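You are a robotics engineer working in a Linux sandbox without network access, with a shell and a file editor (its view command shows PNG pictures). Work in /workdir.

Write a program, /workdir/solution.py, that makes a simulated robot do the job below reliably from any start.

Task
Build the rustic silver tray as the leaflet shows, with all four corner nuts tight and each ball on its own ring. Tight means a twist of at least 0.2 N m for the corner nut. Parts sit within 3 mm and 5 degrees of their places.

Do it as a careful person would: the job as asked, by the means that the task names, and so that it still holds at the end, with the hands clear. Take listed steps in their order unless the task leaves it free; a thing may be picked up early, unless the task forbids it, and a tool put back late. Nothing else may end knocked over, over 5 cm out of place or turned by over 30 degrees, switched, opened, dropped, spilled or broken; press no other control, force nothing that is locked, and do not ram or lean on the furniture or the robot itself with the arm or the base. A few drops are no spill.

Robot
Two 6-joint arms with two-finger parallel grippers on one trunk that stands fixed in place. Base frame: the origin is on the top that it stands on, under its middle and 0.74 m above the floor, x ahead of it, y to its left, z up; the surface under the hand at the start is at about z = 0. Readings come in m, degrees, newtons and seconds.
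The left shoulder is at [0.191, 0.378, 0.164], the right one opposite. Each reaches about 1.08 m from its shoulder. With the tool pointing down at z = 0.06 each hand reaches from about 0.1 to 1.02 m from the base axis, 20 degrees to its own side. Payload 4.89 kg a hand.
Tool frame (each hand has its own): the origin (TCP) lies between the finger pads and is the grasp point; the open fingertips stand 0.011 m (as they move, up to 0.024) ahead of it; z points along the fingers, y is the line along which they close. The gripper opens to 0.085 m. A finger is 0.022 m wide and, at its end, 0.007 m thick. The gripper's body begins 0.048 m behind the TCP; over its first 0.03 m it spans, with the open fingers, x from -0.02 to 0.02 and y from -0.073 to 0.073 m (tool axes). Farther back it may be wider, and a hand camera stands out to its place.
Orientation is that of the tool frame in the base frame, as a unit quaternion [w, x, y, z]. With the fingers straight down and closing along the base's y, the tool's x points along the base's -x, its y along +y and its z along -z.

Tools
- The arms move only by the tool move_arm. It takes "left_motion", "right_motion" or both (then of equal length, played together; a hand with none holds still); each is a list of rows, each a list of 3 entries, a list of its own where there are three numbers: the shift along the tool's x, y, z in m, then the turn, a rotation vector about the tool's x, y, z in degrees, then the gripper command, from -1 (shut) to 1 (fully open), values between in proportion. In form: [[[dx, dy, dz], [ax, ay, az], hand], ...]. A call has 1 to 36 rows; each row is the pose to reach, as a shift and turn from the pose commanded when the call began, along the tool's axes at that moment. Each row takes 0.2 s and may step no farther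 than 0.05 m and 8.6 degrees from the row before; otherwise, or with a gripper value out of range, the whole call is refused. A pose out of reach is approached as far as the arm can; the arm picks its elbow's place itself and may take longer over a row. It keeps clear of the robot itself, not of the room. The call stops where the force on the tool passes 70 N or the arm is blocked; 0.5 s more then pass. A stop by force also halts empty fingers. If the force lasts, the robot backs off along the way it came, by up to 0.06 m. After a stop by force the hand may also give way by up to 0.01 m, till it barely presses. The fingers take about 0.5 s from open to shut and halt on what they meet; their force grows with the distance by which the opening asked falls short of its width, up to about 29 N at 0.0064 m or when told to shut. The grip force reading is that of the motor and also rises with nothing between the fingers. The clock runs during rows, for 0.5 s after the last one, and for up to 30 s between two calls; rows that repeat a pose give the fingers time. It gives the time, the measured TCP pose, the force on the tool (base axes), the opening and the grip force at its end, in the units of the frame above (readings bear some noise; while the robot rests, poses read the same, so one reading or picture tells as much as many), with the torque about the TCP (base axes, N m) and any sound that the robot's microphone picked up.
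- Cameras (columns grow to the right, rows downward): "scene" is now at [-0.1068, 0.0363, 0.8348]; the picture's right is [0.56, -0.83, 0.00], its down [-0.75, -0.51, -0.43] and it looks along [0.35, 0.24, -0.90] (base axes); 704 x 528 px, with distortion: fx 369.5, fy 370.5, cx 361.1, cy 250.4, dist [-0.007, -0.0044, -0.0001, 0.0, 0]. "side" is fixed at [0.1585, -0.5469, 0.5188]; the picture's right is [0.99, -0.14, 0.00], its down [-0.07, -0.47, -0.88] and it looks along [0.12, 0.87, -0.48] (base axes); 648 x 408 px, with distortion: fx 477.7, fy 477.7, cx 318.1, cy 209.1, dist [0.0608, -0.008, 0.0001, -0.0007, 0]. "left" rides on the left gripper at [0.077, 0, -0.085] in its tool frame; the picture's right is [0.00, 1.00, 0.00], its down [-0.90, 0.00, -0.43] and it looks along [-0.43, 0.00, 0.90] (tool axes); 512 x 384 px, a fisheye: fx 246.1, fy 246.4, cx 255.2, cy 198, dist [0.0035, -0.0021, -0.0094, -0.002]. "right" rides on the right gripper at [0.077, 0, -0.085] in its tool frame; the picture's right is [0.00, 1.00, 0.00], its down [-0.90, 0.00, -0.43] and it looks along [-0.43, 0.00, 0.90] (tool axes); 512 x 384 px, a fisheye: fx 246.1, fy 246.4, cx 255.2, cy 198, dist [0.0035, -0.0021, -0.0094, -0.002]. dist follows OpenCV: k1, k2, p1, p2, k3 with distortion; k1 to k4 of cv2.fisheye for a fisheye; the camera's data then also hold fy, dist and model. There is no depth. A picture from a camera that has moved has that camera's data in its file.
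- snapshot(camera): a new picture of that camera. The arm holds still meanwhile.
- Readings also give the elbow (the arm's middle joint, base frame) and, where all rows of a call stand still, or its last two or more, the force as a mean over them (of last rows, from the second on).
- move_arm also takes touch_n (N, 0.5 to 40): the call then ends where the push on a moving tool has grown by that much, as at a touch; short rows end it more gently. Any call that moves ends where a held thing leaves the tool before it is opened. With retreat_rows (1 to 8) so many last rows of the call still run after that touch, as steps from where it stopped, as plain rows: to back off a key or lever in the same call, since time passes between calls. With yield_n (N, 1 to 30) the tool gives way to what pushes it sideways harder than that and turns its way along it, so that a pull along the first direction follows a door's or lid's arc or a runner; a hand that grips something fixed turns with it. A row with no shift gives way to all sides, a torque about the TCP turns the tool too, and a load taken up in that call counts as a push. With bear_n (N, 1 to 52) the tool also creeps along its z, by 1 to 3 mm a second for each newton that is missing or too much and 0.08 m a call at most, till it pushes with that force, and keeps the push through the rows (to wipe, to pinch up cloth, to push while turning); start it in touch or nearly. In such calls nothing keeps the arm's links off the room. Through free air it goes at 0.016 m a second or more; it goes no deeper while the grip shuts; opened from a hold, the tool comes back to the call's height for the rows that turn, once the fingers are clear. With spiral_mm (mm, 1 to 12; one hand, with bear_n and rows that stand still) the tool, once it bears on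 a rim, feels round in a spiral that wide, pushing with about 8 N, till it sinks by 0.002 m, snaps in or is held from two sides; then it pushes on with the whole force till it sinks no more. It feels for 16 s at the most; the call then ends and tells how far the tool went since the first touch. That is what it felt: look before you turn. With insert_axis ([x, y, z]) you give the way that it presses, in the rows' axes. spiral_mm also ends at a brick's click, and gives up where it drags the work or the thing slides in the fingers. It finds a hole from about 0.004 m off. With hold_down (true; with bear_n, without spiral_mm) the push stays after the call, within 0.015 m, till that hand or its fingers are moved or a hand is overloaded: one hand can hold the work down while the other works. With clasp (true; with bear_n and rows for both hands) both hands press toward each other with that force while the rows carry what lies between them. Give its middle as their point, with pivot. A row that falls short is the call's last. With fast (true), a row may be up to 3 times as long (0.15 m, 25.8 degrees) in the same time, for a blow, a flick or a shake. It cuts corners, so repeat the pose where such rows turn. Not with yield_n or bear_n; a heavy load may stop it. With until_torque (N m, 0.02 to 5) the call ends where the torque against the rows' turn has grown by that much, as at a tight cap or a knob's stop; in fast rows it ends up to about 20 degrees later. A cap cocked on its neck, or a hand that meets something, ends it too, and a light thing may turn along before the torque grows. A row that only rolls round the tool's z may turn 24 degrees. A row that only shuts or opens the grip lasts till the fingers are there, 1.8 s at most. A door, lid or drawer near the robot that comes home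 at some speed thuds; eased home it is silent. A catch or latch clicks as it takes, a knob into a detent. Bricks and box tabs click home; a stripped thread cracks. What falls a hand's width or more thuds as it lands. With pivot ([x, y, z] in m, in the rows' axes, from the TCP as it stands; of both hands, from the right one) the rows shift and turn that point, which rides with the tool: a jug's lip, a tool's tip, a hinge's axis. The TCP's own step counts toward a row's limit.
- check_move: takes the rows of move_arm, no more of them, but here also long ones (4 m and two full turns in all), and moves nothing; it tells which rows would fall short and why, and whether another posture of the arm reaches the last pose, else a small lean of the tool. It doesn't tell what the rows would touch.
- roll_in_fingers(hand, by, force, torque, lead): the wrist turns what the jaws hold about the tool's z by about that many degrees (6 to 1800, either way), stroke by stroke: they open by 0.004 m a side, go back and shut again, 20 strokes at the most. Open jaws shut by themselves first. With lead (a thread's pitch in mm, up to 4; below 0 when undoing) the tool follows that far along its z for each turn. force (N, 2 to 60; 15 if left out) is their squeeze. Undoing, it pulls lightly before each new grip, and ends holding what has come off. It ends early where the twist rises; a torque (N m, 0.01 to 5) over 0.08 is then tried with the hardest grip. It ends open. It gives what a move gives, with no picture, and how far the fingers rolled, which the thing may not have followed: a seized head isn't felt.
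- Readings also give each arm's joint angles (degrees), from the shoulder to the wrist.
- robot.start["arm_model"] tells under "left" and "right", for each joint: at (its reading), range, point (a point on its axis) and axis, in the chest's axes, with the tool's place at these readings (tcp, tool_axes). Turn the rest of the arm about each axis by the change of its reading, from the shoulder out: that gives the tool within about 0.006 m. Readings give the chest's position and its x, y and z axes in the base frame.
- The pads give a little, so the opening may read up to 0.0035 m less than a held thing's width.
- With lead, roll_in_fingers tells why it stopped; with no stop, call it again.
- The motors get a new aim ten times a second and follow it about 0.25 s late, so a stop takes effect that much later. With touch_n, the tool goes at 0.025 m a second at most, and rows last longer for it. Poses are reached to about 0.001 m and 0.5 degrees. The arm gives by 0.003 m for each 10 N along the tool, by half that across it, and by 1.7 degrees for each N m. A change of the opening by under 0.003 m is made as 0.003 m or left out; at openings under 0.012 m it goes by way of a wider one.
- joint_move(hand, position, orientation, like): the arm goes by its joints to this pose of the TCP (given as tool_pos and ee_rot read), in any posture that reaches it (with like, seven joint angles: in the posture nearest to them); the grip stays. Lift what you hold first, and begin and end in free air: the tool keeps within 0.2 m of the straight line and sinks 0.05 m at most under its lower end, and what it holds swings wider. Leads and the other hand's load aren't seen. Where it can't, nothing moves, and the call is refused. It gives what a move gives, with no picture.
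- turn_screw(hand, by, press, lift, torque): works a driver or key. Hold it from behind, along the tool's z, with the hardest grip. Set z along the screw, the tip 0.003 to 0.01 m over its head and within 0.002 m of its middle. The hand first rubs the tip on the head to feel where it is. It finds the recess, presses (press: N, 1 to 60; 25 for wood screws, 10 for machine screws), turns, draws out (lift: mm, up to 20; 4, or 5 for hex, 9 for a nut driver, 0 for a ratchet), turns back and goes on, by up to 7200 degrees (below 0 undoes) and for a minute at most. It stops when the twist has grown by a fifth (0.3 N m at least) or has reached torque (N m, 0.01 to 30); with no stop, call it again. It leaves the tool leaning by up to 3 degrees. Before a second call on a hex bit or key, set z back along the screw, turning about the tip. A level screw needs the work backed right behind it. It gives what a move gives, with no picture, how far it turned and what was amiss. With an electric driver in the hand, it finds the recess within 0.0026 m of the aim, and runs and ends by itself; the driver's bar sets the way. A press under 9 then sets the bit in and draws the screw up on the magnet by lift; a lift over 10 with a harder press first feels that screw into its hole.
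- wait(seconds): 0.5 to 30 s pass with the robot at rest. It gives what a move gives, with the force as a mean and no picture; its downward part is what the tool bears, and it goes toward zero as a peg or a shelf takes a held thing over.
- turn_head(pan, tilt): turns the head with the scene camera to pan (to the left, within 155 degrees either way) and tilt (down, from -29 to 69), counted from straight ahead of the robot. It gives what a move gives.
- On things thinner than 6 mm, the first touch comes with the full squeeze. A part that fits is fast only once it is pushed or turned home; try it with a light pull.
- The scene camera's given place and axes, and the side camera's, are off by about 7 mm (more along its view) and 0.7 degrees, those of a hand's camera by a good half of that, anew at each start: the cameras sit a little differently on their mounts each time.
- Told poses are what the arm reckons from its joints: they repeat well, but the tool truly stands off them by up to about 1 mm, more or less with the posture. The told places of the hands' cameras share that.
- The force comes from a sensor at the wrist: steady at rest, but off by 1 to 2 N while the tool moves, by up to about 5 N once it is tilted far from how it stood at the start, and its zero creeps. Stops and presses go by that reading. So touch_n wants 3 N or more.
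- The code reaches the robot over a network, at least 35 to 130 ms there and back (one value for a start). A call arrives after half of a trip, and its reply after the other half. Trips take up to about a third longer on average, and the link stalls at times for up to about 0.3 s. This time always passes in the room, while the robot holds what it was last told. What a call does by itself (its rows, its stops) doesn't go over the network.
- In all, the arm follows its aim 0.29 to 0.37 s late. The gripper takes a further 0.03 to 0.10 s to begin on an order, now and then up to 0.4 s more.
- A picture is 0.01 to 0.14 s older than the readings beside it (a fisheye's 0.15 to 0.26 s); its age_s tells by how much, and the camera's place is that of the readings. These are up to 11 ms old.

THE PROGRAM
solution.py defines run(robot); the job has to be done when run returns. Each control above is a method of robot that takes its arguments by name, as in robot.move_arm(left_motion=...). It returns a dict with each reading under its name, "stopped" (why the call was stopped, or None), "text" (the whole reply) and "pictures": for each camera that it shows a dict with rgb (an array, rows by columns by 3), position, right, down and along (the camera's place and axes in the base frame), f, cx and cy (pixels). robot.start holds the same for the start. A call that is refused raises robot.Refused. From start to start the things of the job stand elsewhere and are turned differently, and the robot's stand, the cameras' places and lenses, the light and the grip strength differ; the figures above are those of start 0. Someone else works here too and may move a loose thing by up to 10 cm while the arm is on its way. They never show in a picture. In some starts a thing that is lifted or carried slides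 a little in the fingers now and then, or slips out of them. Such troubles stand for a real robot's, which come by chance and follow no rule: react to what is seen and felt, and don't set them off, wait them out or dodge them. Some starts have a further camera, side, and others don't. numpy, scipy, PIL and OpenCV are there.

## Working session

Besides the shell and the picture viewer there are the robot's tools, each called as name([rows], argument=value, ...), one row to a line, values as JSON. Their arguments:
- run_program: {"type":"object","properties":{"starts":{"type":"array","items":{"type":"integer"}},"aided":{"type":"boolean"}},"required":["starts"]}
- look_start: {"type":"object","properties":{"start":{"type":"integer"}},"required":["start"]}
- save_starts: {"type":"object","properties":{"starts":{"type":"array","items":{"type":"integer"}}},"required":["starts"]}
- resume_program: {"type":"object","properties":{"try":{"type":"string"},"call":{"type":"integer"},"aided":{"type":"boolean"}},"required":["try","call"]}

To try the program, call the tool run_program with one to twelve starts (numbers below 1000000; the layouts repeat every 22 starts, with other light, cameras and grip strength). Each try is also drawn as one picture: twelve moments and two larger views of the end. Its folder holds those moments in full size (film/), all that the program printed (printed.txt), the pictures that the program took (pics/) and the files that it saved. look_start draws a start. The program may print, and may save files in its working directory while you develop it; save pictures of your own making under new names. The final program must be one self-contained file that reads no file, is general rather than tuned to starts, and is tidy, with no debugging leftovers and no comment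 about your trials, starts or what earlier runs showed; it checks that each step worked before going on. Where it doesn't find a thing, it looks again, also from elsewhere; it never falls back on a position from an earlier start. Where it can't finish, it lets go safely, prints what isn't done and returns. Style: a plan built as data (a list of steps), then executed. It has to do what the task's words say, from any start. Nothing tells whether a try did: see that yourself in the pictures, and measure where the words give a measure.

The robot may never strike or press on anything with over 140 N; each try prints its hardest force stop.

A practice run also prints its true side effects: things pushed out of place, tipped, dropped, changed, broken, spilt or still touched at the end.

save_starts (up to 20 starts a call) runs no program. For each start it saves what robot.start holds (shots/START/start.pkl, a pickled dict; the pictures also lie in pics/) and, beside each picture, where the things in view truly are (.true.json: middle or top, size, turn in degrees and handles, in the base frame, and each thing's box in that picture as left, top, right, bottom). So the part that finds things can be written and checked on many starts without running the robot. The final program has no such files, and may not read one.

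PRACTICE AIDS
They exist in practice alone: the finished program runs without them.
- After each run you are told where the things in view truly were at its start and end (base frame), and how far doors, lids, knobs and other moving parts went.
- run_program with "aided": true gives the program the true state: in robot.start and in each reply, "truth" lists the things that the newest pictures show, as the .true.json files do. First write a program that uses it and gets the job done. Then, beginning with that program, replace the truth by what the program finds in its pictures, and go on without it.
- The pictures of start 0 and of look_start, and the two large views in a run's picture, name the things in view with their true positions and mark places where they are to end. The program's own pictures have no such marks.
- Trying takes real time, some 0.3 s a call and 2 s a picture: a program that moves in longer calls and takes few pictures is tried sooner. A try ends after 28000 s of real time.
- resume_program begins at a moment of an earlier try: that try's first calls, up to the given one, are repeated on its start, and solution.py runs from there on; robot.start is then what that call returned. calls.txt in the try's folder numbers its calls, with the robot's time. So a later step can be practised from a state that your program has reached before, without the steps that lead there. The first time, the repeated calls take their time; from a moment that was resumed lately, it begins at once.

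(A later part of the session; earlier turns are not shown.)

```bash
cd /workdir && cat src/1_parts.py src/2_vision.py
```

```text
"""Builds the rustic silver tray: slats, handles, cap nuts, rings and balls, in the leaflet's order.

Everything is found by fitting the parts' outlines to the pictures of the hand cameras.
Lengths are in metres, angles in degrees, and poses are 4 x 4 matrices in the base frame.
"""
import copy
import functools
import itertools
from dataclasses import dataclass, replace

import cv2
import numpy as np
from scipy import fft, ndimage
from scipy.spatial.transform import Rotation


# ---------------------------------------------------------------- poses

def shift(x=0.0, y=0.0, z=0.0):
    pose = np.eye(4)
    pose[:3, 3] = x, y, z
    return pose


def turn(x=0.0, y=0.0, z=0.0):
    """The pose turned by this rotation vector."""
    pose = np.eye(4)
    pose[:3, :3] = Rotation.from_rotvec([x, y, z], degrees=True).as_matrix()
    return pose


def twist(values):
    return shift(*values[:3]) @ turn(*values[3:])


def untwist(pose):
    return np.r_[pose[:3, 3], Rotation.from_matrix(pose[:3, :3]).as_rotvec(degrees=True)]


def apply(pose, points):
    return np.asarray(points) @ pose[:3, :3].T + pose[:3, 3]


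def unit(vectors):
    return vectors / (np.linalg.norm(vectors, axis=-1, keepdims=True) + 1e-12)


def wrap(angle):
    return (angle + 180) % 360 - 180


def yaw_of(pose):
    return np.degrees(np.arctan2(-pose[0, 1], pose[1, 1]))


def tilt_of(pose):
    return np.degrees(np.arccos(min(1.0, abs(pose[2, 2]))))


def level(pose, z=0.0):
    """The pose laid level at this height."""
    return shift(*pose[:2, 3], z) @ turn(z=yaw_of(pose))


def apart(pose, other):
    """The level distance between two poses."""
    return np.linalg.norm(pose[:2, 3] - other[:2, 3])


inverse = np.linalg.inv


# ---------------------------------------------------------------- the parts of the kit

@dataclass(frozen=True)
class Kind:
    """A sort of part. Its frame lies in the middle of its underside, x along its length."""
    name: str
    shape: str
    length: float
    width: float
    height: float
    colour: str


FLOOR = Kind('floor', 'floor', 0.28, 0.18, 0.012, 'pale')
TRAY = Kind('tray', 'tray', 0.28, 0.18, 0.012, 'pale')
PEG = Kind('peg', 'peg', 0.026, 0.026, 0.004, 'brown')
LONG_SLAT = Kind('long slat', 'slat', 0.28, 0.022, 0.012, 'pale')
SHORT_SLAT = Kind('short slat', 'slat', 0.18, 0.022, 0.012, 'brown')
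HANDLE = Kind('handle', 'slat', 0.18, 0.022, 0.012, 'brown')
NUT = Kind('cap nut', 'nut', 0.026, 0.026, 0.024, 'silver')
RING = Kind('ring', 'ring', 0.038, 0.038, 0.015, 'black')
WHITE_BALL = Kind('white ball', 'ball', 0.046, 0.046, 0.046, 'pale')
LARGE_BALL = Kind('large silver ball', 'ball', 0.056, 0.056, 0.056, 'silver')
SMALL_BALL = Kind('small silver ball', 'ball', 0.040, 0.040, 0.040, 'silver')
GOLD_BALL = Kind('gold ball', 'ball', 0.043, 0.043, 0.043, 'gold')

POSTS = [(0.125, 0.075), (-0.125, 0.075), (-0.125, -0.075), (0.125, -0.075)]
PEGS = [(-0.082, 0.012), (-0.027, -0.021), (0.027, 0.021), (0.082, -0.012)]
POST_TOP, POST_SHOULDER, POST_RADIUS = 0.071, 0.06, 0.004
HOLE_INSET, HOLE_RADIUS, RING_BORE = 0.015, 0.0048, 0.0144
BAR_HALF, BAR_HEIGHT, BAR_RADIUS = 0.04, 0.039, 0.005
NUT_PROFILE = [(0.013, 0.0), (0.013, 0.014), (0.0088, 0.0215), (0.0055, 0.024)]
MAT_TOP = 0.008

# Bounds on log brightness, log red/green and log green/blue, each relative to the bench's wood.
COLOURS = {
    'pale': ([-0.25, -0.26, -0.45], [1.0, -0.05, -0.10]),
    'silver': ([-0.35, -0.30, -0.50], [1.0, -0.04, -0.10]),
    'brown': ([-1.3, 0.02, -0.22], [-0.1, 0.30, 0.12]),
    'black': ([-2.5, -0.35, -0.50], [-0.2, -0.03, -0.10]),
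    'gold': ([-0.6, -0.12, 0.20], [0.8, 0.25, 1.5]),
    'bench': ([-0.7, -0.06, -0.12], [0.5, 0.06, 0.12]),
}
# The mix of red, green and blue in which a colour exceeds what usually lies round it.
EXCESS = {'pale': (-0.5, 0, 1), 'silver': (-0.5, 0, 1), 'brown': (1, 0, -1.5), 'gold': (1, 0, -1.5), 'black': (-1, -1, -1)}


@dataclass(eq=False)
class Thing:
    """A part at a pose. Its marks are things fixed to it, posed in its frame, by which it is seen."""
    kind: Kind
    pose: np.ndarray
    score: float = 0.0
    marks: tuple = ()

    def moved(self, change):
        return replace(self, pose=change @ self.pose)


def circle(radius, z, centre=(0.0, 0.0), count=32):
    """Points and tangents of a level circle, clockwise from above."""
    angles = np.linspace(0, 2 * np.pi, count, endpoint=False)
    outward = np.c_[np.cos(angles), np.sin(angles), np.zeros(count)]
    return outward * radius + [*centre, z], np.cross(outward, [0, 0, 1.0])


def box(low, high):
    return np.array(list(itertools.product(*zip(low, high))), float)


BAR_CORNERS = box([-BAR_HALF - BAR_RADIUS, -BAR_RADIUS, HANDLE.height],
                  [BAR_HALF + BAR_RADIUS, BAR_RADIUS, BAR_HEIGHT + BAR_RADIUS])


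def lathe(profile):
    return np.vstack([circle(radius, z, count=48)[0] for radius, z in profile])


def holes(kind):
    return [(side * (kind.length / 2 - HOLE_INSET), 0.0) for side in (1, -1)]


def corners(kind):
    """Points whose convex hull is the body of a part, without a handle's bar or the floor's posts."""
    radius = kind.width / 2
    if kind.shape == 'ball':
        angles = np.linspace(0, np.pi, 9)
        return lathe(zip(radius * np.sin(angles), radius * (1 - np.cos(angles))))
    if kind.shape == 'nut':
        return lathe(NUT_PROFILE)
    if kind.shape in ('ring', 'peg'):
        return lathe([(radius, 0), (radius, kind.height)])
    return box([-kind.length / 2, -radius, 0], [kind.length / 2, radius, kind.height])


def silhouette(points, eye, count):
    """Evenly spread points and tangents on the outline of a convex body, as seen from the eye."""
    along = unit(points.mean(axis=0) - eye)
    across = unit(np.cross(along, np.eye(3)[np.argmin(abs(along))]))
    rays = points - eye
    flat = np.c_[rays @ across, rays @ np.cross(along, across)] / np.maximum(rays @ along, 1e-3)[:, None]
    loop = points[cv2.convexHull(flat.astype(np.float32), returnPoints=False).ravel()]
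    sides = np.roll(loop, -1, axis=0) - loop
    ends = np.cumsum(np.linalg.norm(sides, axis=1))
    places = (np.arange(count) + 0.5) * ends[-1] / count
    index = np.searchsorted(ends, places)
    tangents = unit(sides[index])
    return loop[index] + sides[index] - tangents * (ends[index] - places)[:, None], tangents


def join(curves):
    return tuple(np.vstack(column) for column in zip(*curves))


def edge(curve, colour, keep=slice(None)):
    """A curve, or a piece of it, with the colour that is expected on its inner side."""
    points, tangents = curve[0][keep], curve[1][keep]
    return points, tangents, np.tile(EXCESS[colour], (len(points), 1))


def walls_shown(curve, eye):
    """For each point of a level rim: how wide the wall under it looks, per height of wall."""
    return (np.cross([0, 0, 1.0], curve[1]) * (eye - curve[0])).sum(axis=1) / eye[2]


def outline(kind, eye):
    """The edges that a part shows to an eye in its own frame, in groups."""
    radius, top = kind.width / 2, kind.height
    if kind.shape == 'tray':
        return []
    if kind.shape == 'ball':
        sight = eye - [0, 0, radius]
        share = radius / max(np.linalg.norm(sight), 1.1 * radius)
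        facing = Rotation.align_vectors([sight], [[0, 0, 1]])[0]
        points, tangents = circle(radius * np.sqrt(1 - share ** 2), radius * share, count=48)
        return [edge((facing.apply(points) + [0, 0, radius], facing.apply(tangents)), kind.colour)]
    rim = silhouette(corners(kind), eye, max(40, round(kind.length * 500)))
    if kind.shape == 'nut':
        return [join([edge(rim, kind.colour), edge(circle(*NUT_PROFILE[2]), kind.colour)])]
    if kind.shape == 'ring':
        outer, foot = circle(radius, top), circle(RING_BORE, 0.0)
        wall = walls_shown(outer, eye)
        lower = rim[0][:, 2] < top - 1e-6
        return [join([edge(circle(RING_BORE, top), 'black'), edge(outer, 'pale', wall > 0.12),
                      edge(outer, 'black', wall < 0.12), edge(rim, 'black', lower), edge(foot, 'pale', wall < -0.2)])]
    if kind.shape == 'floor':
        return [edge(rim, kind.colour, rim[0][:, 2] > top - 1e-6)]
    if kind.shape == 'peg':
        return [edge(rim, kind.colour)]
    face = silhouette(corners(kind)[1::2], eye, len(rim[0]))
    walled = walls_shown(face, eye) > 0.15
    groups = [join([edge(face, kind.colour, ~walled), edge(face, 'pale', walled)]),
              join(edge(circle(HOLE_RADIUS, top, hole, 24), 'black') for hole in holes(kind))]
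    if kind is HANDLE:
        middle = np.linspace([-0.028, 0, BAR_HEIGHT], [0.028, 0, BAR_HEIGHT], 10)
        aside = unit(np.cross(eye - middle[0], [1.0, 0, 0])) * BAR_RADIUS
        groups.append(join(edge((middle + side * aside, np.tile([side, 0.0, 0], (10, 1))), 'silver') for side in (1, -1)))
    return groups


def edges_of(thing, eye):
    """The outline of a thing together with that of its marks, in its own frame."""
    return outline(thing.kind, eye) + [
        (apply(mark.pose, points), tangents @ mark.pose[:3, :3].T, excess)
        for mark in thing.marks for points, tangents, excess in outline(mark.kind, apply(inverse(mark.pose), eye))]


def patches(kind):
    """Groups of points at which a part shows a colour, each with that colour."""
    top = kind.height
    if kind.shape in ('floor', 'tray'):
        return [(circle(0.052, top)[0], kind.colour)]
    if kind.shape == 'slat':
        half = np.linspace([0.05 if kind is HANDLE else 0.0, 0, top], [kind.length / 2 - 0.024, 0, top], 12)
        bar = np.linspace([-0.028, 0, BAR_HEIGHT], [0.028, 0, BAR_HEIGHT], 10)
        return [(half, kind.colour), (half * [-1, 1, 1], kind.colour)] + [(bar, 'silver')] * (kind is HANDLE)
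    if kind.shape == 'ring':
        return [(circle((kind.width / 2 + RING_BORE) / 2, top)[0], kind.colour)]
    z = 0.9 * top if kind.shape == 'nut' else 0.5 * top
    return [(lathe([(share * kind.width, z) for share in (0.08, 0.16, 0.24)]), kind.colour)]


# ---------------------------------------------------------------- the gripper's shape

def finger_reach(gap):
    """How far the fingertips stand ahead of the TCP at this opening."""
    return np.sqrt(0.05715 ** 2 - (gap / 2 - 0.005) ** 2) - 0.0321


def gripper_boxes(gap):
    """Boxes in the tool frame that cover the pads, the fingers, the knuckles and the palm."""
    tip, inner = finger_reach(gap), gap / 2
    halves = [([-0.011, inner, tip - 0.014], [0.011, inner + 0.007, tip]),
              ([-0.011, inner, tip - 0.04], [0.011, inner + 0.0125, tip - 0.014]),
              ([-0.016, inner, -0.048], [0.016, inner + 0.031, tip - 0.04]),
              ([-0.02, 0.0, -0.09], [0.02, 0.052 + inner / 2, -0.048])]
    return [box(low, high) * [1, side, 1] for low, high in halves for side in (1, -1)]


# ---------------------------------------------------------------- seeing

def sample(image, pixels):
    """The image's values at these (column, row) places."""
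    places = pixels.reshape(len(pixels), -1, 2).astype(np.float32)
    values = cv2.remap(image, places, None, cv2.INTER_LINEAR)
    return values.reshape(pixels.shape[:-1] + image.shape[2:])


def colour_size(change):
    """The size of changes in red, green and blue; hue counts for more than brightness."""
    light = change.mean(axis=-1, keepdims=True)
    return np.linalg.norm(light + 2.5 * (change - light), axis=-1) / np.sqrt(3)


def is_colour(tones, colour):
    low, high = COLOURS[colour]
    return ((tones > low) & (tones < high)).all(axis=-1)


class View:
    """One picture of a hand camera. The mount is that camera's correction, shared by its views."""

    def __init__(self, picture, tool, gap, mount):
        self.lens, self.tool, self.mount = picture, tool, mount
        axes = np.array([picture['right'], picture['down'], picture['along']], float).T
        self.told = shift(*picture['position'])
        self.told[:3, :3] = Rotation.from_matrix(axes).as_matrix()
        rgb = picture['rgb'].astype(np.float32) + 4
        rows, columns = np.indices(rgb.shape[:2])
        lit = np.hypot(columns - picture['cx'], rows - picture['cy']) < 1.05 * picture['f']
        self.clear = cv2.erode(lit.astype(np.uint8), np.ones((5, 5), np.uint8), borderValue=0)
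        for points in gripper_boxes(gap):
            self.hide(apply(tool, points))
        logs = np.log(cv2.GaussianBlur(rgb, (0, 0), 0.8))
        seen = logs[self.clear > 0]
        warmth = seen[:, 0] - seen[:, 2]
        wooden = (warmth > np.percentile(warmth, 92) - 0.15) & (seen[:, 1] > np.percentile(seen[:, 1], 35))
        wood = np.median(seen[wooden] if wooden.any() else seen, axis=0)
        self.image = rgb / np.exp(wood)
        red, green, blue = np.moveaxis(logs - wood, 2, 0)
        self.tones = np.dstack([(red + green + blue) / 3, red - green, green - blue])

    def camera(self):
        return self.told @ twist(self.mount)

    def project(self, points, camera=None):
        x, y, z = np.moveaxis(apply(inverse(self.camera() if camera is None else camera), points), -1, 0)
        aside = np.hypot(x, y) + 1e-12
        angle = np.minimum(np.arctan2(aside, z), 1.4)
        scale = angle * np.polyval([*self.lens['dist'][::-1], 1], angle ** 2) / aside
        return np.stack([self.lens['f'] * x * scale + self.lens['cx'], self.lens['fy'] * y * scale + self.lens['cy']], -1)

    def hide(self, points):
        """Marks the convex body with these corners as standing in the way."""
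        rim = self.project(silhouette(points, self.camera()[:3, 3], 120)[0])
        polygon = [np.round(rim).astype(np.int32)]
        cv2.fillPoly(self.clear, polygon, 0)
        cv2.polylines(self.clear, polygon, True, 0, 7)

    def without(self, things):
        """This view, with the places of these things left out."""
        view = copy.copy(self)
        view.clear = self.clear.copy()
        for thing in things:
            view.hide(apply(thing.pose, corners(thing.kind)))
            if thing.kind is HANDLE:
                view.hide(apply(thing.pose, BAR_CORNERS))
        return view

    def shows(self, pixels):
        return sample(self.clear, pixels) > 0

    def edges(self, pose, curve, window):
        """Looks across each point of a posed curve for the likeliest edge within so many pixels."""
        points, tangents, excess = curve
        pixels = self.project(apply(pose, points))
        along = unit(self.project(apply(pose, points + tangents * 1e-4)) - pixels)
        inward = along[:, ::-1] * [-1, 1]
        steps = np.arange(-window - 1, window + 1.01, 0.25)
        line = pixels[:, None] + steps[:, None] * inward[:, None]
        before, middle, after = (sample(self.image, line + k * along[:, None]) for k in (-1, 0, 1))
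        profile, steps = (before + middle + after) / 3, steps[4:-4]
        change = profile[:, 8:] - profile[:, :-8]
        slope, drift = colour_size(change), colour_size((after - before)[:, 4:-4])
        belief = np.where((change * excess[:, None]).sum(axis=2) > 0, 1.0, 0.3) * slope ** 2 / (slope ** 2 + 3 * drift ** 2 + 1e-9)
        best = (np.arange(len(points)), np.argmax(slope * belief * np.exp(-0.5 * (steps / window) ** 2), axis=1))
        crest = np.maximum(slope - 0.6 * slope[best][:, None], 0) * (abs(steps - steps[best[1], None]) < 1.3)
        offsets = crest @ steps / (crest.sum(axis=1) + 1e-9)
        contrast = slope[best] / (profile[:, 4:-4].mean(axis=2)[best] + 0.1)
        strength = np.clip((contrast - 0.03) / 0.09, 0, 1) * belief[best]
        return pixels + offsets[:, None] * inward, inward, offsets, strength, self.shows(pixels)

    def outline(self, thing):
        """The thing's groups of edges, in its own frame, as they face this camera."""
        return edges_of(thing, apply(inverse(thing.pose), self.camera()[:3, 3]))

    def match(self, thing):
        """How well the thing's edges are found where they are in view, from 0 to 1."""
        groups, shares = self.outline(thing), []
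        for curve in groups:
            if len(curve[0]):
                _, _, offsets, strength, shown = self.edges(thing.pose, curve, 2)
                if shown.mean() > 0.3:
                    shares.append(np.mean((strength * np.exp(-(offsets / 1.8) ** 2))[shown]))
        return (np.mean(shares) + min(shares)) / 2 if len(shares) >= min(2, len(groups)) else 0.0

    def tones_at(self, points):
        pixels = self.project(points)
        return sample(self.tones, pixels)[self.shows(pixels)]

    def has_colours(self, thing):
        for points, colour in patches(thing.kind):
            tones = self.tones_at(apply(thing.pose, points))
            if len(tones) < 3 or not is_colour(np.median(tones, axis=0), colour):
                return False
        return True

    def rate(self, thing):
        """How surely the picture shows the whole thing at its pose, from 0 to 1."""
        shown = self.shows(self.project(apply(thing.pose, join(self.outline(thing))[0]))).mean()
        return self.has_colours(thing) * self.match(thing) * min(1.0, shown / 0.75)

    def stands_out(self, thing):
        """Whether a round thing differs from its surroundings, unlike a print or a glint."""
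        around = self.tones_at(apply(thing.pose, circle(thing.kind.width / 2 + 0.008, thing.kind.height / 2)[0]))
        return len(around) > 8 and is_colour(around, 'pale').mean() < 0.3


def fit(thing, views, spread, windows=(6, 4, 2, 2), mount_spread=(0,) * 6):
    """Returns the thing moved till its outline lies on the edges in the views.

    The spread tells how far its pose may be off, along and about its own axes.
    With a mount_spread, the mount of the one camera that took the views is corrected as well.
    """
    start, first_mount = thing.pose, views[0].mount.copy()
    scale = np.r_[spread, mount_spread]
    values, free = np.zeros(12), np.flatnonzero(scale)
    for window in windows:
        found = []
        for view in views:
            curve = join(view.outline(thing))
            pixels, normals, _, strength, shown = view.edges(thing.pose, curve, window)
            found.append((curve[0], pixels, normals, strength * shown))

        def misses(trial):
            pose, remount = start @ twist(trial[:6] * scale[:6]), (trial - values)[6:] * scale[6:]
            seen = [view.project(apply(pose, edges[0]), view.told @ twist(view.mount + remount))
                    for view, edges in zip(views, found)]
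            return np.concatenate([((place - edges[1]) * edges[2]).sum(axis=1) for place, edges in zip(seen, found)])

        miss = misses(values)
        slopes = np.stack([(misses(values + 1e-3 * np.eye(12)[k]) - miss) / 1e-3 for k in free], axis=1)
        trust, step = np.concatenate([edges[3] for edges in found]), np.zeros(len(free))
        for width in window * np.array([1.0, 0.5, 0.3, 0.2, 0.2]):
            weights = trust / (1 + ((miss + slopes @ step) / width) ** 2) / (0.6 * window) ** 2
            step = -np.linalg.solve(slopes.T * weights @ slopes + np.eye(len(free)),
                                    slopes.T @ (weights * miss) + values[free])
        values[free] += step
        views[0].mount[:] = first_mount + values[6:] * scale[6:]
        thing = replace(thing, pose=start @ twist(values[:6] * scale[:6]))
    return replace(thing, score=np.mean([view.match(thing) for view in views]))


def best_fit(thing, changes, views, spread):
    """The best of the fits that begin at these changes of the thing's pose; the first is favoured."""
    fits = [fit(replace(thing, pose=thing.pose @ change), views, spread) for change in changes]
    return max(fits, key=lambda found: found.score + 0.03 * (found is fits[0]))


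def lying_spread(kind):
    """How far a first guess at a lying part's pose may be off."""
    if kind.shape in ('floor', 'tray'):
        return [0.01, 0.01, 0.001, 0, 0, 4]
    return [0.01, 0.01, 0.003, 0, 2, 4] if kind.shape == 'slat' else [0.01, 0.01, 0.003, 0, 0, 0]


def guesses(view, thing, radius):
    """Level poses within the radius of the thing's, where edges run as its own do seen from above."""
    kind = thing.kind
    cell = 0.002 if kind.length > 0.1 else 0.001
    size = fft.next_fast_len(int((2 * radius + kind.length + 0.02) / cell))
    points, tangents, _ = join(edges_of(thing, np.array([0, 0, 9.0])))
    across = (np.arange(size) - size // 2) * cell
    x, y, z = thing.pose[:3, 3]
    ground = np.stack(np.broadcast_arrays(across[:, None] + x, across + y, z + np.median(points[:, 2])), axis=-1)
    pixels = view.project(ground)
    top = cv2.GaussianBlur(sample(view.tones, pixels) * np.float32([1, 2.5, 2.5]), (0, 0), 0.001 / cell)
    slopes = [cv2.Sobel(top, cv2.CV_32F, *order) * (0.001 / 8 / cell) for order in ((0, 1), (1, 0))]
    field = ((slopes[0] + 1j * slopes[1]) ** 2).sum(axis=2).astype(np.complex64)
    field *= view.shows(pixels) / (abs(field) + 0.015 ** 2)
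    blur = np.exp(-2 * (np.pi * 0.001 * fft.fftfreq(size, cell)) ** 2).astype(np.float32)
    spectrum = fft.fft2(field) * blur[:, None] * blur
    best, yaws = np.zeros((size, size), np.float32), np.zeros((size, size))
    for yaw in yaw_of(thing.pose) + (np.arange(-90, 90, 2) if kind.length > kind.width else np.zeros(1)):
        cells = np.round(apply(turn(z=yaw), points)[:, :2] / cell).astype(int) % size
        runs = apply(turn(z=yaw), tangents)
        stencil = np.zeros((size, size), np.complex64)
        np.add.at(stencil, tuple(cells.T), -(runs[:, 0] + 1j * runs[:, 1]) ** 2 / len(points))
        match = fft.ifft2(spectrum * fft.fft2(stencil).conj()).real
        yaws[match > best] = yaw
        best = np.maximum(best, match)
    best *= np.hypot(across[:, None], across) < radius
    peaks = np.argwhere((best > 0.15) & (best == cv2.dilate(best, np.ones((9, 9), np.uint8))))
    peaks = sorted(map(tuple, peaks), key=lambda peak: -best[peak])[:40]
    return [shift(*ground[peak][:2], z) @ turn(z=yaws[peak]) for peak in peaks]


def overlap(thing, other):
    """Whether two things claim the same spot."""
    for first, second in ((thing, other), (other, thing)):
        x, y, _ = apply(inverse(first.pose), second.pose[:3, 3])
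        if abs(x) < first.kind.length / 2 and abs(y) < first.kind.width / 2:
            return True
    return False


def distinct(things):
    """The things, best first, less those that only explain a better one's spot."""
    kept = []
    for thing in sorted(things, key=lambda thing: -thing.score - 0.3 * (thing.kind is HANDLE)):
        if not any(overlap(thing, other) for other in kept):
            kept.append(thing)
    return kept


def sure(thing):
    return thing.score > {'nut': 0.36, 'ring': 0.5}.get(thing.kind.shape, 0.55)


def detect(view, thing, radius):
    """All that the view shows of the thing's kind within the radius of its pose."""
    found = []
    for pose in guesses(view, thing, radius):
        guess = replace(thing, pose=pose)
        if view.has_colours(guess):
            guess = fit(guess, [view], lying_spread(thing.kind))
            if thing.kind.length > thing.kind.width or view.stands_out(guess):
                found.append(replace(guess, score=view.rate(guess)))
    return distinct(filter(sure, found))
```

```bash
cd /workdir && cat src/3_arm.py src/4_grips.py
```

```text
# ---------------------------------------------------------------- the arms

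SIDES = {'left': 1, 'right': -1}
DOWN = turn(y=180)
SHOULDER_HEIGHT, UPPER_ARM, FOREARM, ARM_LENGTH = 0.164, 0.425, 0.392, 0.8165
WRIST_ASIDE, WRIST_AHEAD, HAND_LENGTH = 0.134, 0.1, 0.242
SHOULDER_SWEEP = 0.19
CAMERA_PLACE = [0.077, 0.0, -0.085]
FULL_GAP = 0.085
STILL_ROWS = 3


class Trouble(Exception):
    """A step did not go as planned; the message says how."""


class Arm:
    """One arm with its gripper and camera. The readings are shared between the two arms."""

    def __init__(self, robot, hand, readings):
        self.robot, self.hand, self.readings = robot, hand, readings
        self.side = SIDES[hand]
        self.base = np.array(robot.start['arm_model'][hand]['point'][0][:2])
        self.mount = np.zeros(6)
        self.opening = FULL_GAP
        self.held = None
        self.aim = None
        self.mishaps = []

    @property
    def tool(self):
        w, x, y, z = self.readings[self.hand + '_ee_rot']
        pose = shift(*self.readings[self.hand + '_tool_pos'])
        pose[:3, :3] = Rotation.from_quat([x, y, z, w]).as_matrix()
        return pose

    @property
    def gap(self):
        return self.readings[self.hand + '_finger_gap']

    @property
    def torque(self):
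        """The torque about the upright with which the hand is turning something clockwise."""
        return self.readings[self.hand + '_moment'][2]

    def load(self):
        """The held part, in the base frame."""
        return self.held.moved(self.tool)

    def heading(self, point):
        """The direction of the arm's plane when the wrist stands over this point."""
        x, y = point[:2] - self.base
        return np.degrees(np.arctan2(y, x) + self.side * np.arcsin(min(1.0, WRIST_ASIDE / np.hypot(x, y))))

    def posture(self, tool):
        """For a tool pose: the heading, how far out and up from the shoulder the forearm ends, and the wrist's roll."""
        wrist = tool[:3, 3] - HAND_LENGTH * tool[:3, 2]
        heading = self.heading(wrist)
        ahead, aside = turn(z=heading)[:3, :2].T
        link = unit(np.cross(tool[:3, 2], aside))
        end = wrist - WRIST_AHEAD * link - [*self.base, SHOULDER_HEIGHT]
        roll = np.degrees(np.arctan2(-link @ tool[:3, 1], -link @ tool[:3, 0]))
        return heading, end @ ahead, end[2], roll

    def leeway(self, tool):
        """How far a pose is from the limits of reach and roll, the own shoulder, the mast and the other arm."""
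        heading, out, up, roll = self.posture(tool)
        span = np.hypot(out, up)
        rise = np.arctan2(up, out) + np.arccos(np.clip((UPPER_ARM ** 2 + span ** 2 - FOREARM ** 2) / (2 * UPPER_ARM * span), -1, 1))
        elbow = self.base + turn(z=heading)[:2, :2] @ [UPPER_ARM * np.cos(rise), -self.side * WRIST_ASIDE]
        flange, tip, camera = apply(tool, [[0, 0, -0.2], [0, 0, 0], CAMERA_PLACE])[:, :2]
        nearest = np.interp(tool[2, 3], [0.035, 0.085], [0.247, 0.226]) + 0.0005 * tilt_of(tool)
        other_base = self.base * [1, -1]
        return min(ARM_LENGTH - span,
                   (171 - abs(roll)) / 1000,
                   np.linalg.norm(flange - self.base) - nearest,
                   np.linalg.norm(elbow) - 0.072,
                   min(np.linalg.norm(tip), np.linalg.norm(flange)) - 0.1,
                   min(np.linalg.norm(tip - other_base), np.linalg.norm(flange - other_base)) - 0.145,
                   np.linalg.norm(camera - other_base) - 0.1)

    def raised(self, tool, height):
        """The pose moved straight up or down to the height, or as high as the arm reaches."""
        _, out, up, _ = self.posture(tool)
        room = np.sqrt(max((ARM_LENGTH - 0.002) ** 2 - out ** 2, 0.0)) - up
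        return shift(z=min(height - tool[2, 3], room)) @ tool

    def play(self, path, openings=None, **options):
        """Moves through these poses, one row each. Returns why it stopped, or None."""
        start, self.aim = self.tool, path[-1]
        openings = [self.opening] * len(path) if openings is None else openings
        for first in range(0, len(path), 36):
            steps = [untwist(inverse(start) @ pose) for pose in path[first:first + 36]]
            rows = [[step[:3].tolist(), step[3:].tolist(), 2 * opening / FULL_GAP - 1]
                    for step, opening in zip(steps, openings[first:])]
            self.readings.update(self.robot.move_arm(**{self.hand + '_motion': rows}, **options))
            start, self.opening = path[first + len(rows) - 1], openings[first + len(rows) - 1]
            if self.readings['stopped']:
                break
        return self.readings['stopped']

    def follow(self, path):
        """Moves through free air and comes to rest."""
        stopped = self.play(path + [path[-1]] * STILL_ROWS)
        miss = untwist(inverse(self.tool) @ path[-1])
        if stopped or np.linalg.norm(miss[:3]) > 0.02 or np.linalg.norm(miss[3:]) > 4:
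            raise Trouble(f'the {self.hand} arm did not get to {path[-1][:3, 3].round(3)}: {stopped or "it fell short"}')

    def go(self, goal):
        self.follow(line(self.tool, goal))

    def travel(self, goal, height=0.2):
        """Rises, swings round the arm's base without going farther ahead than the ends, and comes down."""
        ends = [self.raised(pose, max(height, pose[2, 3])) for pose in (self.tool, goal)]
        ahead = max(ends[0][0, 3], ends[1][0, 3], self.base[0] + 0.33) - self.base[0]

        def polar(pose):
            x, y = pose[:2, 3] - self.base
            lean = untwist(inverse(turn(z=yaw_of(pose)) @ DOWN) @ pose)[3:]
            roll = self.posture(pose)[3]
            return np.r_[np.arctan2(y, x), np.hypot(x, y), max(height, pose[2, 3]),
                         roll + wrap(yaw_of(pose) - self.heading(pose[:3, 3]) - roll), lean]

        first, last = polar(ends[0]), polar(ends[1])

        def between(share):
            bearing, radius, z, roll, *lean = first + (last - first) * share
            wide = min(0.33, min(first[1], last[1]) + 0.2 * abs(last[0] - first[0]) + 0.001 * abs(last[3] - first[3]))
            radius += max(0.0, wide - radius) * min(1.0, 4 * share, 4 - 4 * share)
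            radius = min(radius, ahead / max(np.cos(bearing), 1e-3))
            point = self.base + radius * np.array([np.cos(bearing), np.sin(bearing)])
            return self.raised(shift(*point, z) @ turn(z=roll + self.heading(point)) @ DOWN @ turn(*lean), z)

        swing = [between(share) for share in np.linspace(0, 1, 121)]
        self.follow(thin(line(self.tool, swing[0], 0.01) + swing + line(swing[-1], goal, 0.01), self.tool))

    def settle(self, goal, within, points=((0, 0, 0),)):
        """Brings these points of the tool closely to where the goal has them, coming in from a little above."""
        for _ in range(4):
            if np.linalg.norm((apply(self.tool, points) - apply(goal, points)) * [1, 1, 0.3], axis=1).max() < within:
                break
            detour = shift(z=0.006) @ goal
            self.follow(line(self.tool, detour) + [detour, goal])

    def lower(self, goal, touch=4.0):
        """Moves slowly to the pose, but stops at a touch. Returns whether it touched."""
        return bool(self.play(line(self.tool, goal, 0.004) + [goal], touch_n=touch))

    def feel_round(self):
        """Presses lightly downward while the hand goes round in shrinking circles."""
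        path = [shift(*turn(z=60 * k)[:2, 0] * radius) @ self.tool for k, radius in enumerate(np.linspace(0.0025, 0, 24))]
        self.play(path, bear_n=4, insert_axis=(-self.tool[2, :3]).tolist())

    def set_opening(self, opening):
        self.play([self.tool] * 3, [opening] * 3)

    def park(self):
        """Turns the arm to the back, so that its shoulder leaves the bench to the other arm."""
        point = self.base + 0.48 * turn(z=150 * self.side)[:2, 0]
        goal = shift(*point, 0.3) @ turn(z=self.heading(point)) @ DOWN
        if apart(self.tool, goal) > 0.03:
            self.travel(goal, 0.3)

    def look(self):
        picture = self.robot.snapshot(camera=self.hand)['pictures'][self.hand]
        return View(picture, self.tool, self.gap, self.mount)


def line(start, goal, stride=0.04):
    """The poses of a straight move, in steps that one row may take."""
    change = untwist(inverse(start) @ goal)
    count = int(max(np.linalg.norm(change[:3]) / stride, np.linalg.norm(change[3:]) / 8)) + 1
    return [start @ twist(change * k / count) for k in range(1, count + 1)]


def thin(path, start):
    """The fewest of a path's closely spaced poses that rows can follow."""
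    kept = [start]
    for pose, following in zip(path, path[1:]):
        step = untwist(inverse(kept[-1]) @ following)
        if np.linalg.norm(step[:3]) > 0.045 or np.linalg.norm(step[3:]) > 8:
            kept += line(kept[-1], pose, 0.046)
    return kept[1:] + line(kept[-1], path[-1], 0.046)


# ---------------------------------------------------------------- choosing a grip

def blocks(thing):
    """Rounded boxes (pose, half sizes, rounding) that cover a thing."""
    kind = thing.kind
    middle = thing.pose @ shift(z=kind.height / 2)
    if kind.length == kind.width:
        return [(middle, [0, 0, 0], kind.width / 2)]
    found = [(middle, [kind.length / 2, kind.width / 2, kind.height / 2], 0.0)]
    if kind is HANDLE:
        found.append((thing.pose @ shift(z=BAR_HEIGHT - 0.012), [BAR_HALF, 0, 0.012], BAR_RADIUS))
    if kind.shape in ('floor', 'tray'):
        found = [(thing.pose @ shift(*post), [0, 0, POST_TOP - POST_RADIUS], POST_RADIUS) for post in POSTS]
    return found


class Obstacles:
    def __init__(self, things, extra=()):
        poses, halves, roundings = zip(*[block for thing in things for block in blocks(thing)], *extra)
        self.frames, self.halves, self.roundings = inverse(poses), np.array(halves), np.array(roundings)

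    def distance(self, points):
        """The least distance of the points from the obstacles; below zero one is inside."""
        local = points @ self.frames[:, :3, :3].transpose(0, 2, 1) + self.frames[:, None, :3, 3]
        beyond = abs(local) - self.halves[:, None]
        distances = np.linalg.norm(np.maximum(beyond, 0), axis=2) + np.minimum(beyond.max(axis=2), 0)
        return (distances - self.roundings[:, None]).min()


@functools.lru_cache
def hand_points(gap):
    """Points all over the gripper and its camera, in the tool frame."""
    solids = gripper_boxes(gap) + [box([0.06, -0.02, -0.11], [0.095, 0.02, -0.07])]
    return np.vstack([np.vstack([solid, (solid[:4] + solid[4:]) / 2, (solid[::2] + solid[1::2]) / 2]) for solid in solids])


def grips(kind):
    """Ways to hold a part: (cost, the tool's pose in the part's frame). The camera faces the part's +x."""
    offsets = [0.0]
    if kind.shape == 'slat':
        offsets = [0.04, 0.03, 0.055] if kind is LONG_SLAT else [0.0, -0.015, 0.015]
    middle = kind.height / 2 if kind.shape == 'ball' else 0.007
    lowest = middle - 0.012 if kind.shape == 'ball' else 0.003
    for offset, lean in itertools.product(offsets, (0, 12, -12, 24, -24, 34)):
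        depth = (middle - lowest - 0.011 * abs(np.sin(np.radians(lean)))) / np.cos(np.radians(lean))
        yield (0.08 * abs(lean) + 15 * abs(offset - offsets[0]),
               shift(offset, 0, middle) @ turn(x=180) @ turn(y=lean) @ shift(z=depth - finger_reach(kind.width)))


def spins(kind):
    """The turns about its upright axis under which a part looks the same."""
    return [turn(z=angle) for angle in range(0, 360, 180 if kind.shape == 'slat' else 15)]


def strain(arm, tool, gap, obstacles):
    """The cost of coming straight down to a pose with the fingers this wide; infinite if it can't be done."""
    leeway = min(arm.leeway(tool), arm.leeway(shift(z=max(0.03, 0.115 - tool[2, 3])) @ tool))
    room = obstacles.distance(apply(tool, hand_points(gap))) if leeway > 0 else -1.0
    if room < -0.002:
        return np.inf
    mishaps = sum(apart(tool, other) < 0.09 and abs(wrap(yaw_of(tool) - yaw_of(other))) < 45 for other in arm.mishaps)
    return 400 * max(0.0, 0.007 - room) + 10 * max(0.0, 0.03 - room) + 100 * max(0.0, 0.012 - leeway) + 1.5 * mishaps


def opening_to_take(kind):
    return kind.width + 0.014


def opening_to_leave(kind):
    return kind.width + 0.008


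def holding_frame(thing):
    """The frame in which a lying part is gripped. The jaws follow half of a slat's roll and undo the rest."""
    roll = np.degrees(np.arcsin(thing.pose[2, 1]))
    middle = shift(z=thing.kind.height / 2)
    return thing.pose @ middle @ turn(x=-roll / 2) @ inverse(middle)


@dataclass
class Route:
    """How one arm takes a thing and sets it down: the spins at both ends and the grip between."""
    cost: float
    arm: Arm
    thing: Thing
    grip: np.ndarray
    take_spin: np.ndarray
    leave_spin: np.ndarray

    def taking(self):
        """The tool's pose at the pick, with the open fingers clear of the bench."""
        tool = holding_frame(self.thing) @ self.take_spin @ self.grip
        lowest = apply(tool, hand_points(opening_to_take(self.thing.kind)))[:, 2].min()
        return shift(z=max(0.0, 0.002 - lowest)) @ tool


def best_route(arms, thing, goal, at_pick, at_goal, drawback=lambda arm, tool: 0.0):
    """The cheapest way for one arm to bring a thing to the goal, or None."""
    kind, frame, routes = thing.kind, holding_frame(thing), []
    for arm, (cost, grip) in itertools.product(arms, grips(kind)):
        if routes and cost > min(route.cost for route in routes):
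            continue
        picks = [(strain(arm, frame @ spin @ grip, opening_to_take(kind), at_pick)
                  + 0.002 * abs(yaw_of(frame @ spin @ grip)), spin) for spin in spins(kind)]
        pick = min(picks, key=lambda option: option[0])
        if pick[0] < np.inf:
            place = min(((strain(arm, goal @ spin @ grip, opening_to_leave(kind), at_goal) + drawback(arm, goal @ spin @ grip), spin)
                         for spin in spins(kind)), key=lambda option: option[0])
            reach = np.linalg.norm(goal[:2, 3] - arm.base)
            routes.append(Route(cost + pick[0] + place[0] + 2 * reach, arm, thing, grip, pick[1], place[1]))
    return min((route for route in routes if route.cost < np.inf), key=lambda route: route.cost, default=None)
```

```bash
cd /workdir && cat src/5_bench.py src/7_plan.py
```

```text
# ---------------------------------------------------------------- what is on the bench

KIT = {LONG_SLAT: 4, SHORT_SLAT: 2, HANDLE: 2, NUT: 4, RING: 4,
       WHITE_BALL: 1, LARGE_BALL: 1, SMALL_BALL: 1, GOLD_BALL: 1}
BARE_PEGS = tuple(Thing(PEG, shift(*peg, FLOOR.height)) for peg in PEGS)
MAP_CELL, MAP_CORNER = 0.004, np.array([0.0, -1.0])
HOVER_HEIGHT = 0.15
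MOUNT_SPREAD = [0.003, 0.003, 0.005, 0.4, 0.4, 0.4]


class Bench:
    """Finds the tray and the loose parts, and keeps track of them."""

    def __init__(self, robot):
        readings = dict(robot.start)
        self.arms = [Arm(robot, hand, readings) for hand in SIDES]
        self.tray = None
        self.mounted = []
        self.loose = []
        self.taken = []
        self.free_map = None
        self.back = None

    def use(self, arm):
        for other in self.arms:
            if other is not arm:
                other.park()
        return arm

    def built(self):
        """The parts on the tray, in the base frame."""
        return [thing.moved(self.tray.pose) for thing in self.mounted]

    def mount(self, thing):
        """Notes a part as built in. The tray is then seen by the topmost thing on each peg."""
        self.mounted.append(thing.moved(inverse(self.tray.pose)))
        marks = [max((other for other in [peg, *self.mounted] if apart(other.pose, peg.pose) < 0.01),
                     key=lambda other: other.pose[2, 3]) for peg in BARE_PEGS]
        self.tray = replace(self.tray, kind=TRAY, marks=tuple(marks))

    def obstacles(self, but=None, signs=False):
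        """All known things but one, the leaflet, and if asked the signs behind the mats."""
        extra = [(shift(self.back + 0.025) @ turn(y=31) @ shift(0.05, 0, 0.15), [0.05, 2, 0.16], 0.0)]
        if signs:
            extra.append((shift(self.back + 0.01), [0.01, 2, 0.04], 0.0))
        return Obstacles([self.tray, *self.built(), *(thing for thing in self.loose if thing is not but)], extra)

    def overview(self, arm, pose):
        self.use(arm).opening = FULL_GAP
        arm.travel(arm.raised(pose, pose[2, 3]), pose[2, 3])
        return arm.look()

    def note(self, view, kinds, middle, radius):
        """Adds the loose parts of these kinds that a view shows to the known ones, and returns them."""
        view = view.without(self.built()) if self.mounted else view
        seen = distinct(thing for kind in kinds for thing in detect(view, Thing(kind, shift(*middle, MAT_TOP)), radius)
                        if self.back is None or thing.pose[0, 3] < self.back + 0.1)
        older = [thing for thing in self.loose if not any(thing.kind is new.kind and overlap(thing, new) for new in seen)]
        self.loose = distinct(older + seen)
        return seen

    def survey(self):
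        """Looks along the bench from its middle outward, and calibrates both hand cameras on the floor."""
        views, floors = [], []
        for arm in self.arms:
            for aside in (0.1, 0.3, 0.5, 0.7):
                view = self.overview(arm, shift(0.335, aside * arm.side, 0.3) @ DOWN)
                views.append(view)
                floors += detect(view, Thing(FLOOR, shift(*view.tool[:2, 3]), marks=BARE_PEGS), 0.2)
        if not floors:
            raise Trouble('the floor is not in sight')
        self.tray = distinct(floors)[0]
        for arm in sorted(self.arms, key=lambda arm: -np.linalg.norm(arm.base - self.tray.pose[:2, 3])):
            self.calibrate(arm)
        seen = []
        for view in views:
            seen += self.note(view, KIT, view.tool[:2, 3], 0.23)
        ends = [abs(thing.pose[0, 0]) * LONG_SLAT.length / 2 + thing.pose[0, 3] for thing in seen if thing.kind is LONG_SLAT]
        if not ends:
            raise Trouble('no long slat is in sight')
        self.back = np.median(ends) + 0.012
        seen = distinct(thing for thing in seen if thing.pose[0, 3] < self.back + 0.01)
        self.loose = [thing for kind, count in KIT.items() for thing in [t for t in seen if t.kind is kind][:count]]
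        self.map_bench(views)

    def views_of_tray(self, arm):
        """Tool poses from which an arm sees the whole tray, from three sides."""
        out = self.tray.pose[:2, 3] - arm.base
        point = arm.base + unit(out) * np.clip(np.linalg.norm(out), 0.3, 0.76)
        over = shift(*point) @ turn(z=np.degrees(np.arctan2(out[1], out[0])))
        return [over @ shift(0, y, z) @ turn(z=yaw) @ DOWN
                for y, z, yaw in ((0.06, 0.2, 0), (0, 0.15, 100), (0, 0.15, -100), (-0.06, 0.2, 0))]

    def calibrate(self, arm):
        """Finds how a hand's camera really sits: where the floor is the same in views from all sides."""
        views = []
        for pose in self.views_of_tray(arm):
            self.use(arm).travel(pose, 0.16)
            views.append(arm.look())
        seen = detect(views[0], self.tray, 0.15)
        if not seen:
            raise Trouble('the floor is no longer where it was')
        spread = [0.01, 0.01, 0, 0, 0, 3]
        floor = fit(seen[0], views, spread, (10, 6, 4, 2, 2), MOUNT_SPREAD)
        floor = fit(replace(floor, pose=level(floor.pose)), views, spread, (4, 2, 2), MOUNT_SPREAD)
        if min(view.match(floor) for view in views) < 0.7:
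            arm.mount[:] = 0
            raise Trouble(f'the {arm.hand} camera\'s views of the floor disagree')
        self.tray = floor

    def track(self, views):
        """Updates the tray's pose from views of it, the newest last. Returns whether they show it."""
        def refined(tray, views):
            walls = [thing.moved(tray.pose) for thing in self.mounted if thing.kind.shape in ('slat', 'nut')]
            return fit(replace(tray, pose=level(tray.pose)), [view.without(walls) for view in views], lying_spread(TRAY))

        tray = refined(self.tray, views)
        if tray.score < 0.7:
            tries = [refined(guess, views[-1:]) for guess in detect(views[-1], self.tray, 0.15)[:3]]
            tray = max([tray, *tries], key=lambda found: found.score)
        if sure(tray):
            self.tray = tray
        return sure(tray)

    def find_tray(self, arm):
        """Looks at the tray from above, from more sides if need be. Returns the view that shows it."""
        for pose in self.views_of_tray(arm):
            self.use(arm).travel(pose, 0.3 if arm.held else 0.2)
            view = arm.look().without([arm.load()] if arm.held else [])
            if self.track([view]):
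                return view
        raise Trouble('the tray is not in sight')

    def look_round(self, arm, lost):
        """Looks for a part round where it was last known to be, from one side and then from another."""
        out = lost.pose[:2, 3] - arm.base
        point = arm.base + unit(out) * np.clip(np.linalg.norm(out), 0.3, 0.74)
        for yaw in (0, 90):
            self.use(arm).opening = FULL_GAP
            arm.travel(arm.raised(shift(*point) @ turn(z=arm.heading(point) + yaw) @ DOWN, 0.24))
            known = list(self.loose)
            seen = self.note(arm.look(), look_alikes(lost.kind), lost.pose[:2, 3], 0.16)
            if any(thing.kind is lost.kind and not any(overlap(thing, other) for other in known) for thing in seen):
                return

    def search(self, kind):
        """Returns the known loose parts of a kind; without any, it looks over the whole bench for one."""
        for x, height, yaw in [(0.335, 0.3, 0), (0.22, 0.22, 90), (0.4, 0.22, 0)]:
            for arm in sorted(self.arms, key=lambda arm: -arm.tool[0, 3]):
                for y in np.arange(0.02, 0.85, 0.65 * height) * arm.side:
                    pose = shift(x, y, height) @ turn(z=np.copysign(yaw, y - arm.base[1])) @ DOWN
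                    if not any(thing.kind is kind for thing in self.loose) and arm.leeway(pose) > 0:
                        self.note(self.overview(arm, pose), look_alikes(kind), (x, y), 0.9 * height)
        known = [thing for thing in self.loose if thing.kind is kind]
        if not known:
            raise Trouble(f'no loose {kind.name} is in sight')
        return known

    def map_bench(self, views):
        """Notes for each cell of the bench its distance from anything that is neither bare bench nor the floor."""
        cells = np.moveaxis(np.indices((160, 500)), 0, -1) * MAP_CELL + MAP_CORNER
        ground = np.dstack([cells, np.full(cells.shape[:2], MAT_TOP / 2)])
        on_floor = abs(apply(inverse(self.tray.pose), ground)[..., :2])
        free = (on_floor < [FLOOR.length / 2 + 0.006, FLOOR.width / 2 + 0.006]).all(axis=2)
        for view in views:
            pixels = view.project(ground)
            near = abs(ground[..., 1] - view.tool[1, 3]) < 0.22
            free |= near & view.shows(pixels) & is_colour(sample(view.tones, pixels), 'bench')
        free &= ground[..., 0] < self.back + 0.028
        free = cv2.morphologyEx(free.astype(np.uint8), cv2.MORPH_CLOSE, np.ones((4, 4), np.uint8))
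        self.free_map = cv2.distanceTransform(free, cv2.DIST_L2, 5) * MAP_CELL

    def margin(self, kind, poses):
        """How much free bench there is round a part at each of these poses."""
        grid = [(x * kind.length / 2, y * kind.width / 2, 0, 1) for x in np.linspace(-1, 1, 15) for y in np.linspace(-1, 1, 9)]
        x, y = np.moveaxis((poses[..., :2, :] @ np.transpose(grid) - MAP_CORNER[:, None]) / MAP_CELL, -2, 0)
        return ndimage.map_coordinates(self.free_map, [x, y], order=1).min(axis=-1)


def look_alikes(kind):
    """The kind, with those that might be taken for it."""
    return [other for other in KIT if other.colour == kind.colour or other.shape == kind.shape == 'ball']


# ---------------------------------------------------------------- the plan

@dataclass
class Step:
    """One step of the job: a skill of the builder, with the kind of part and its place on the floor."""
    title: str
    skill: str
    arguments: tuple = ()


def make_plan():
    plan = [Step('find the parts', 'survey'), Step('lay the floor within reach', 'position_floor')]
    x, y = POSTS[0]
    for layer, kind in enumerate([LONG_SLAT, SHORT_SLAT, LONG_SLAT, HANDLE], 1):
        for count, side in enumerate((1, -1), 1):
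            place = shift(0, side * y) if kind is LONG_SLAT else shift(side * x) @ turn(z=90)
            plan.append(Step(f'layer {layer}: {kind.name} {count}', 'stack', (kind, shift(z=layer * FLOOR.height) @ place)))
    for count, post in enumerate(POSTS, 1):
        plan.append(Step(f'cap nut {count}', 'fasten', (NUT, shift(*post, 5 * FLOOR.height))))
    for count, peg in enumerate(PEGS, 1):
        plan.append(Step(f'ring {count}', 'seat', (RING, shift(*peg, FLOOR.height))))
    for kind, peg in zip([WHITE_BALL, LARGE_BALL, SMALL_BALL, GOLD_BALL], PEGS):
        radius = kind.width / 2
        sunk = radius - np.sqrt(radius ** 2 - RING_BORE ** 2)
        plan.append(Step(kind.name, 'seat', (kind, shift(*peg, FLOOR.height + RING.height - sunk))))
    return plan


ATTEMPTS = 4


def carry_out(builder, step):
    """Tries a step a few times. Returns whether it was done."""
    for arm in builder.arms:
        arm.mishaps.clear()
    for _ in range(ATTEMPTS):
        try:
            getattr(builder, step.skill)(*step.arguments)
            print('done:', step.title)
            return True
        except Trouble as trouble:
            print(f'{step.title}: {trouble}')
            builder.recover()
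    return False


def run(robot):
    builder, plan = Builder(robot), make_plan()
    for index, step in enumerate(plan):
        if not carry_out(builder, step):
            print('not done:', '; '.join(left.title for left in plan[index:]))
            return
    print('the tray is built')
```

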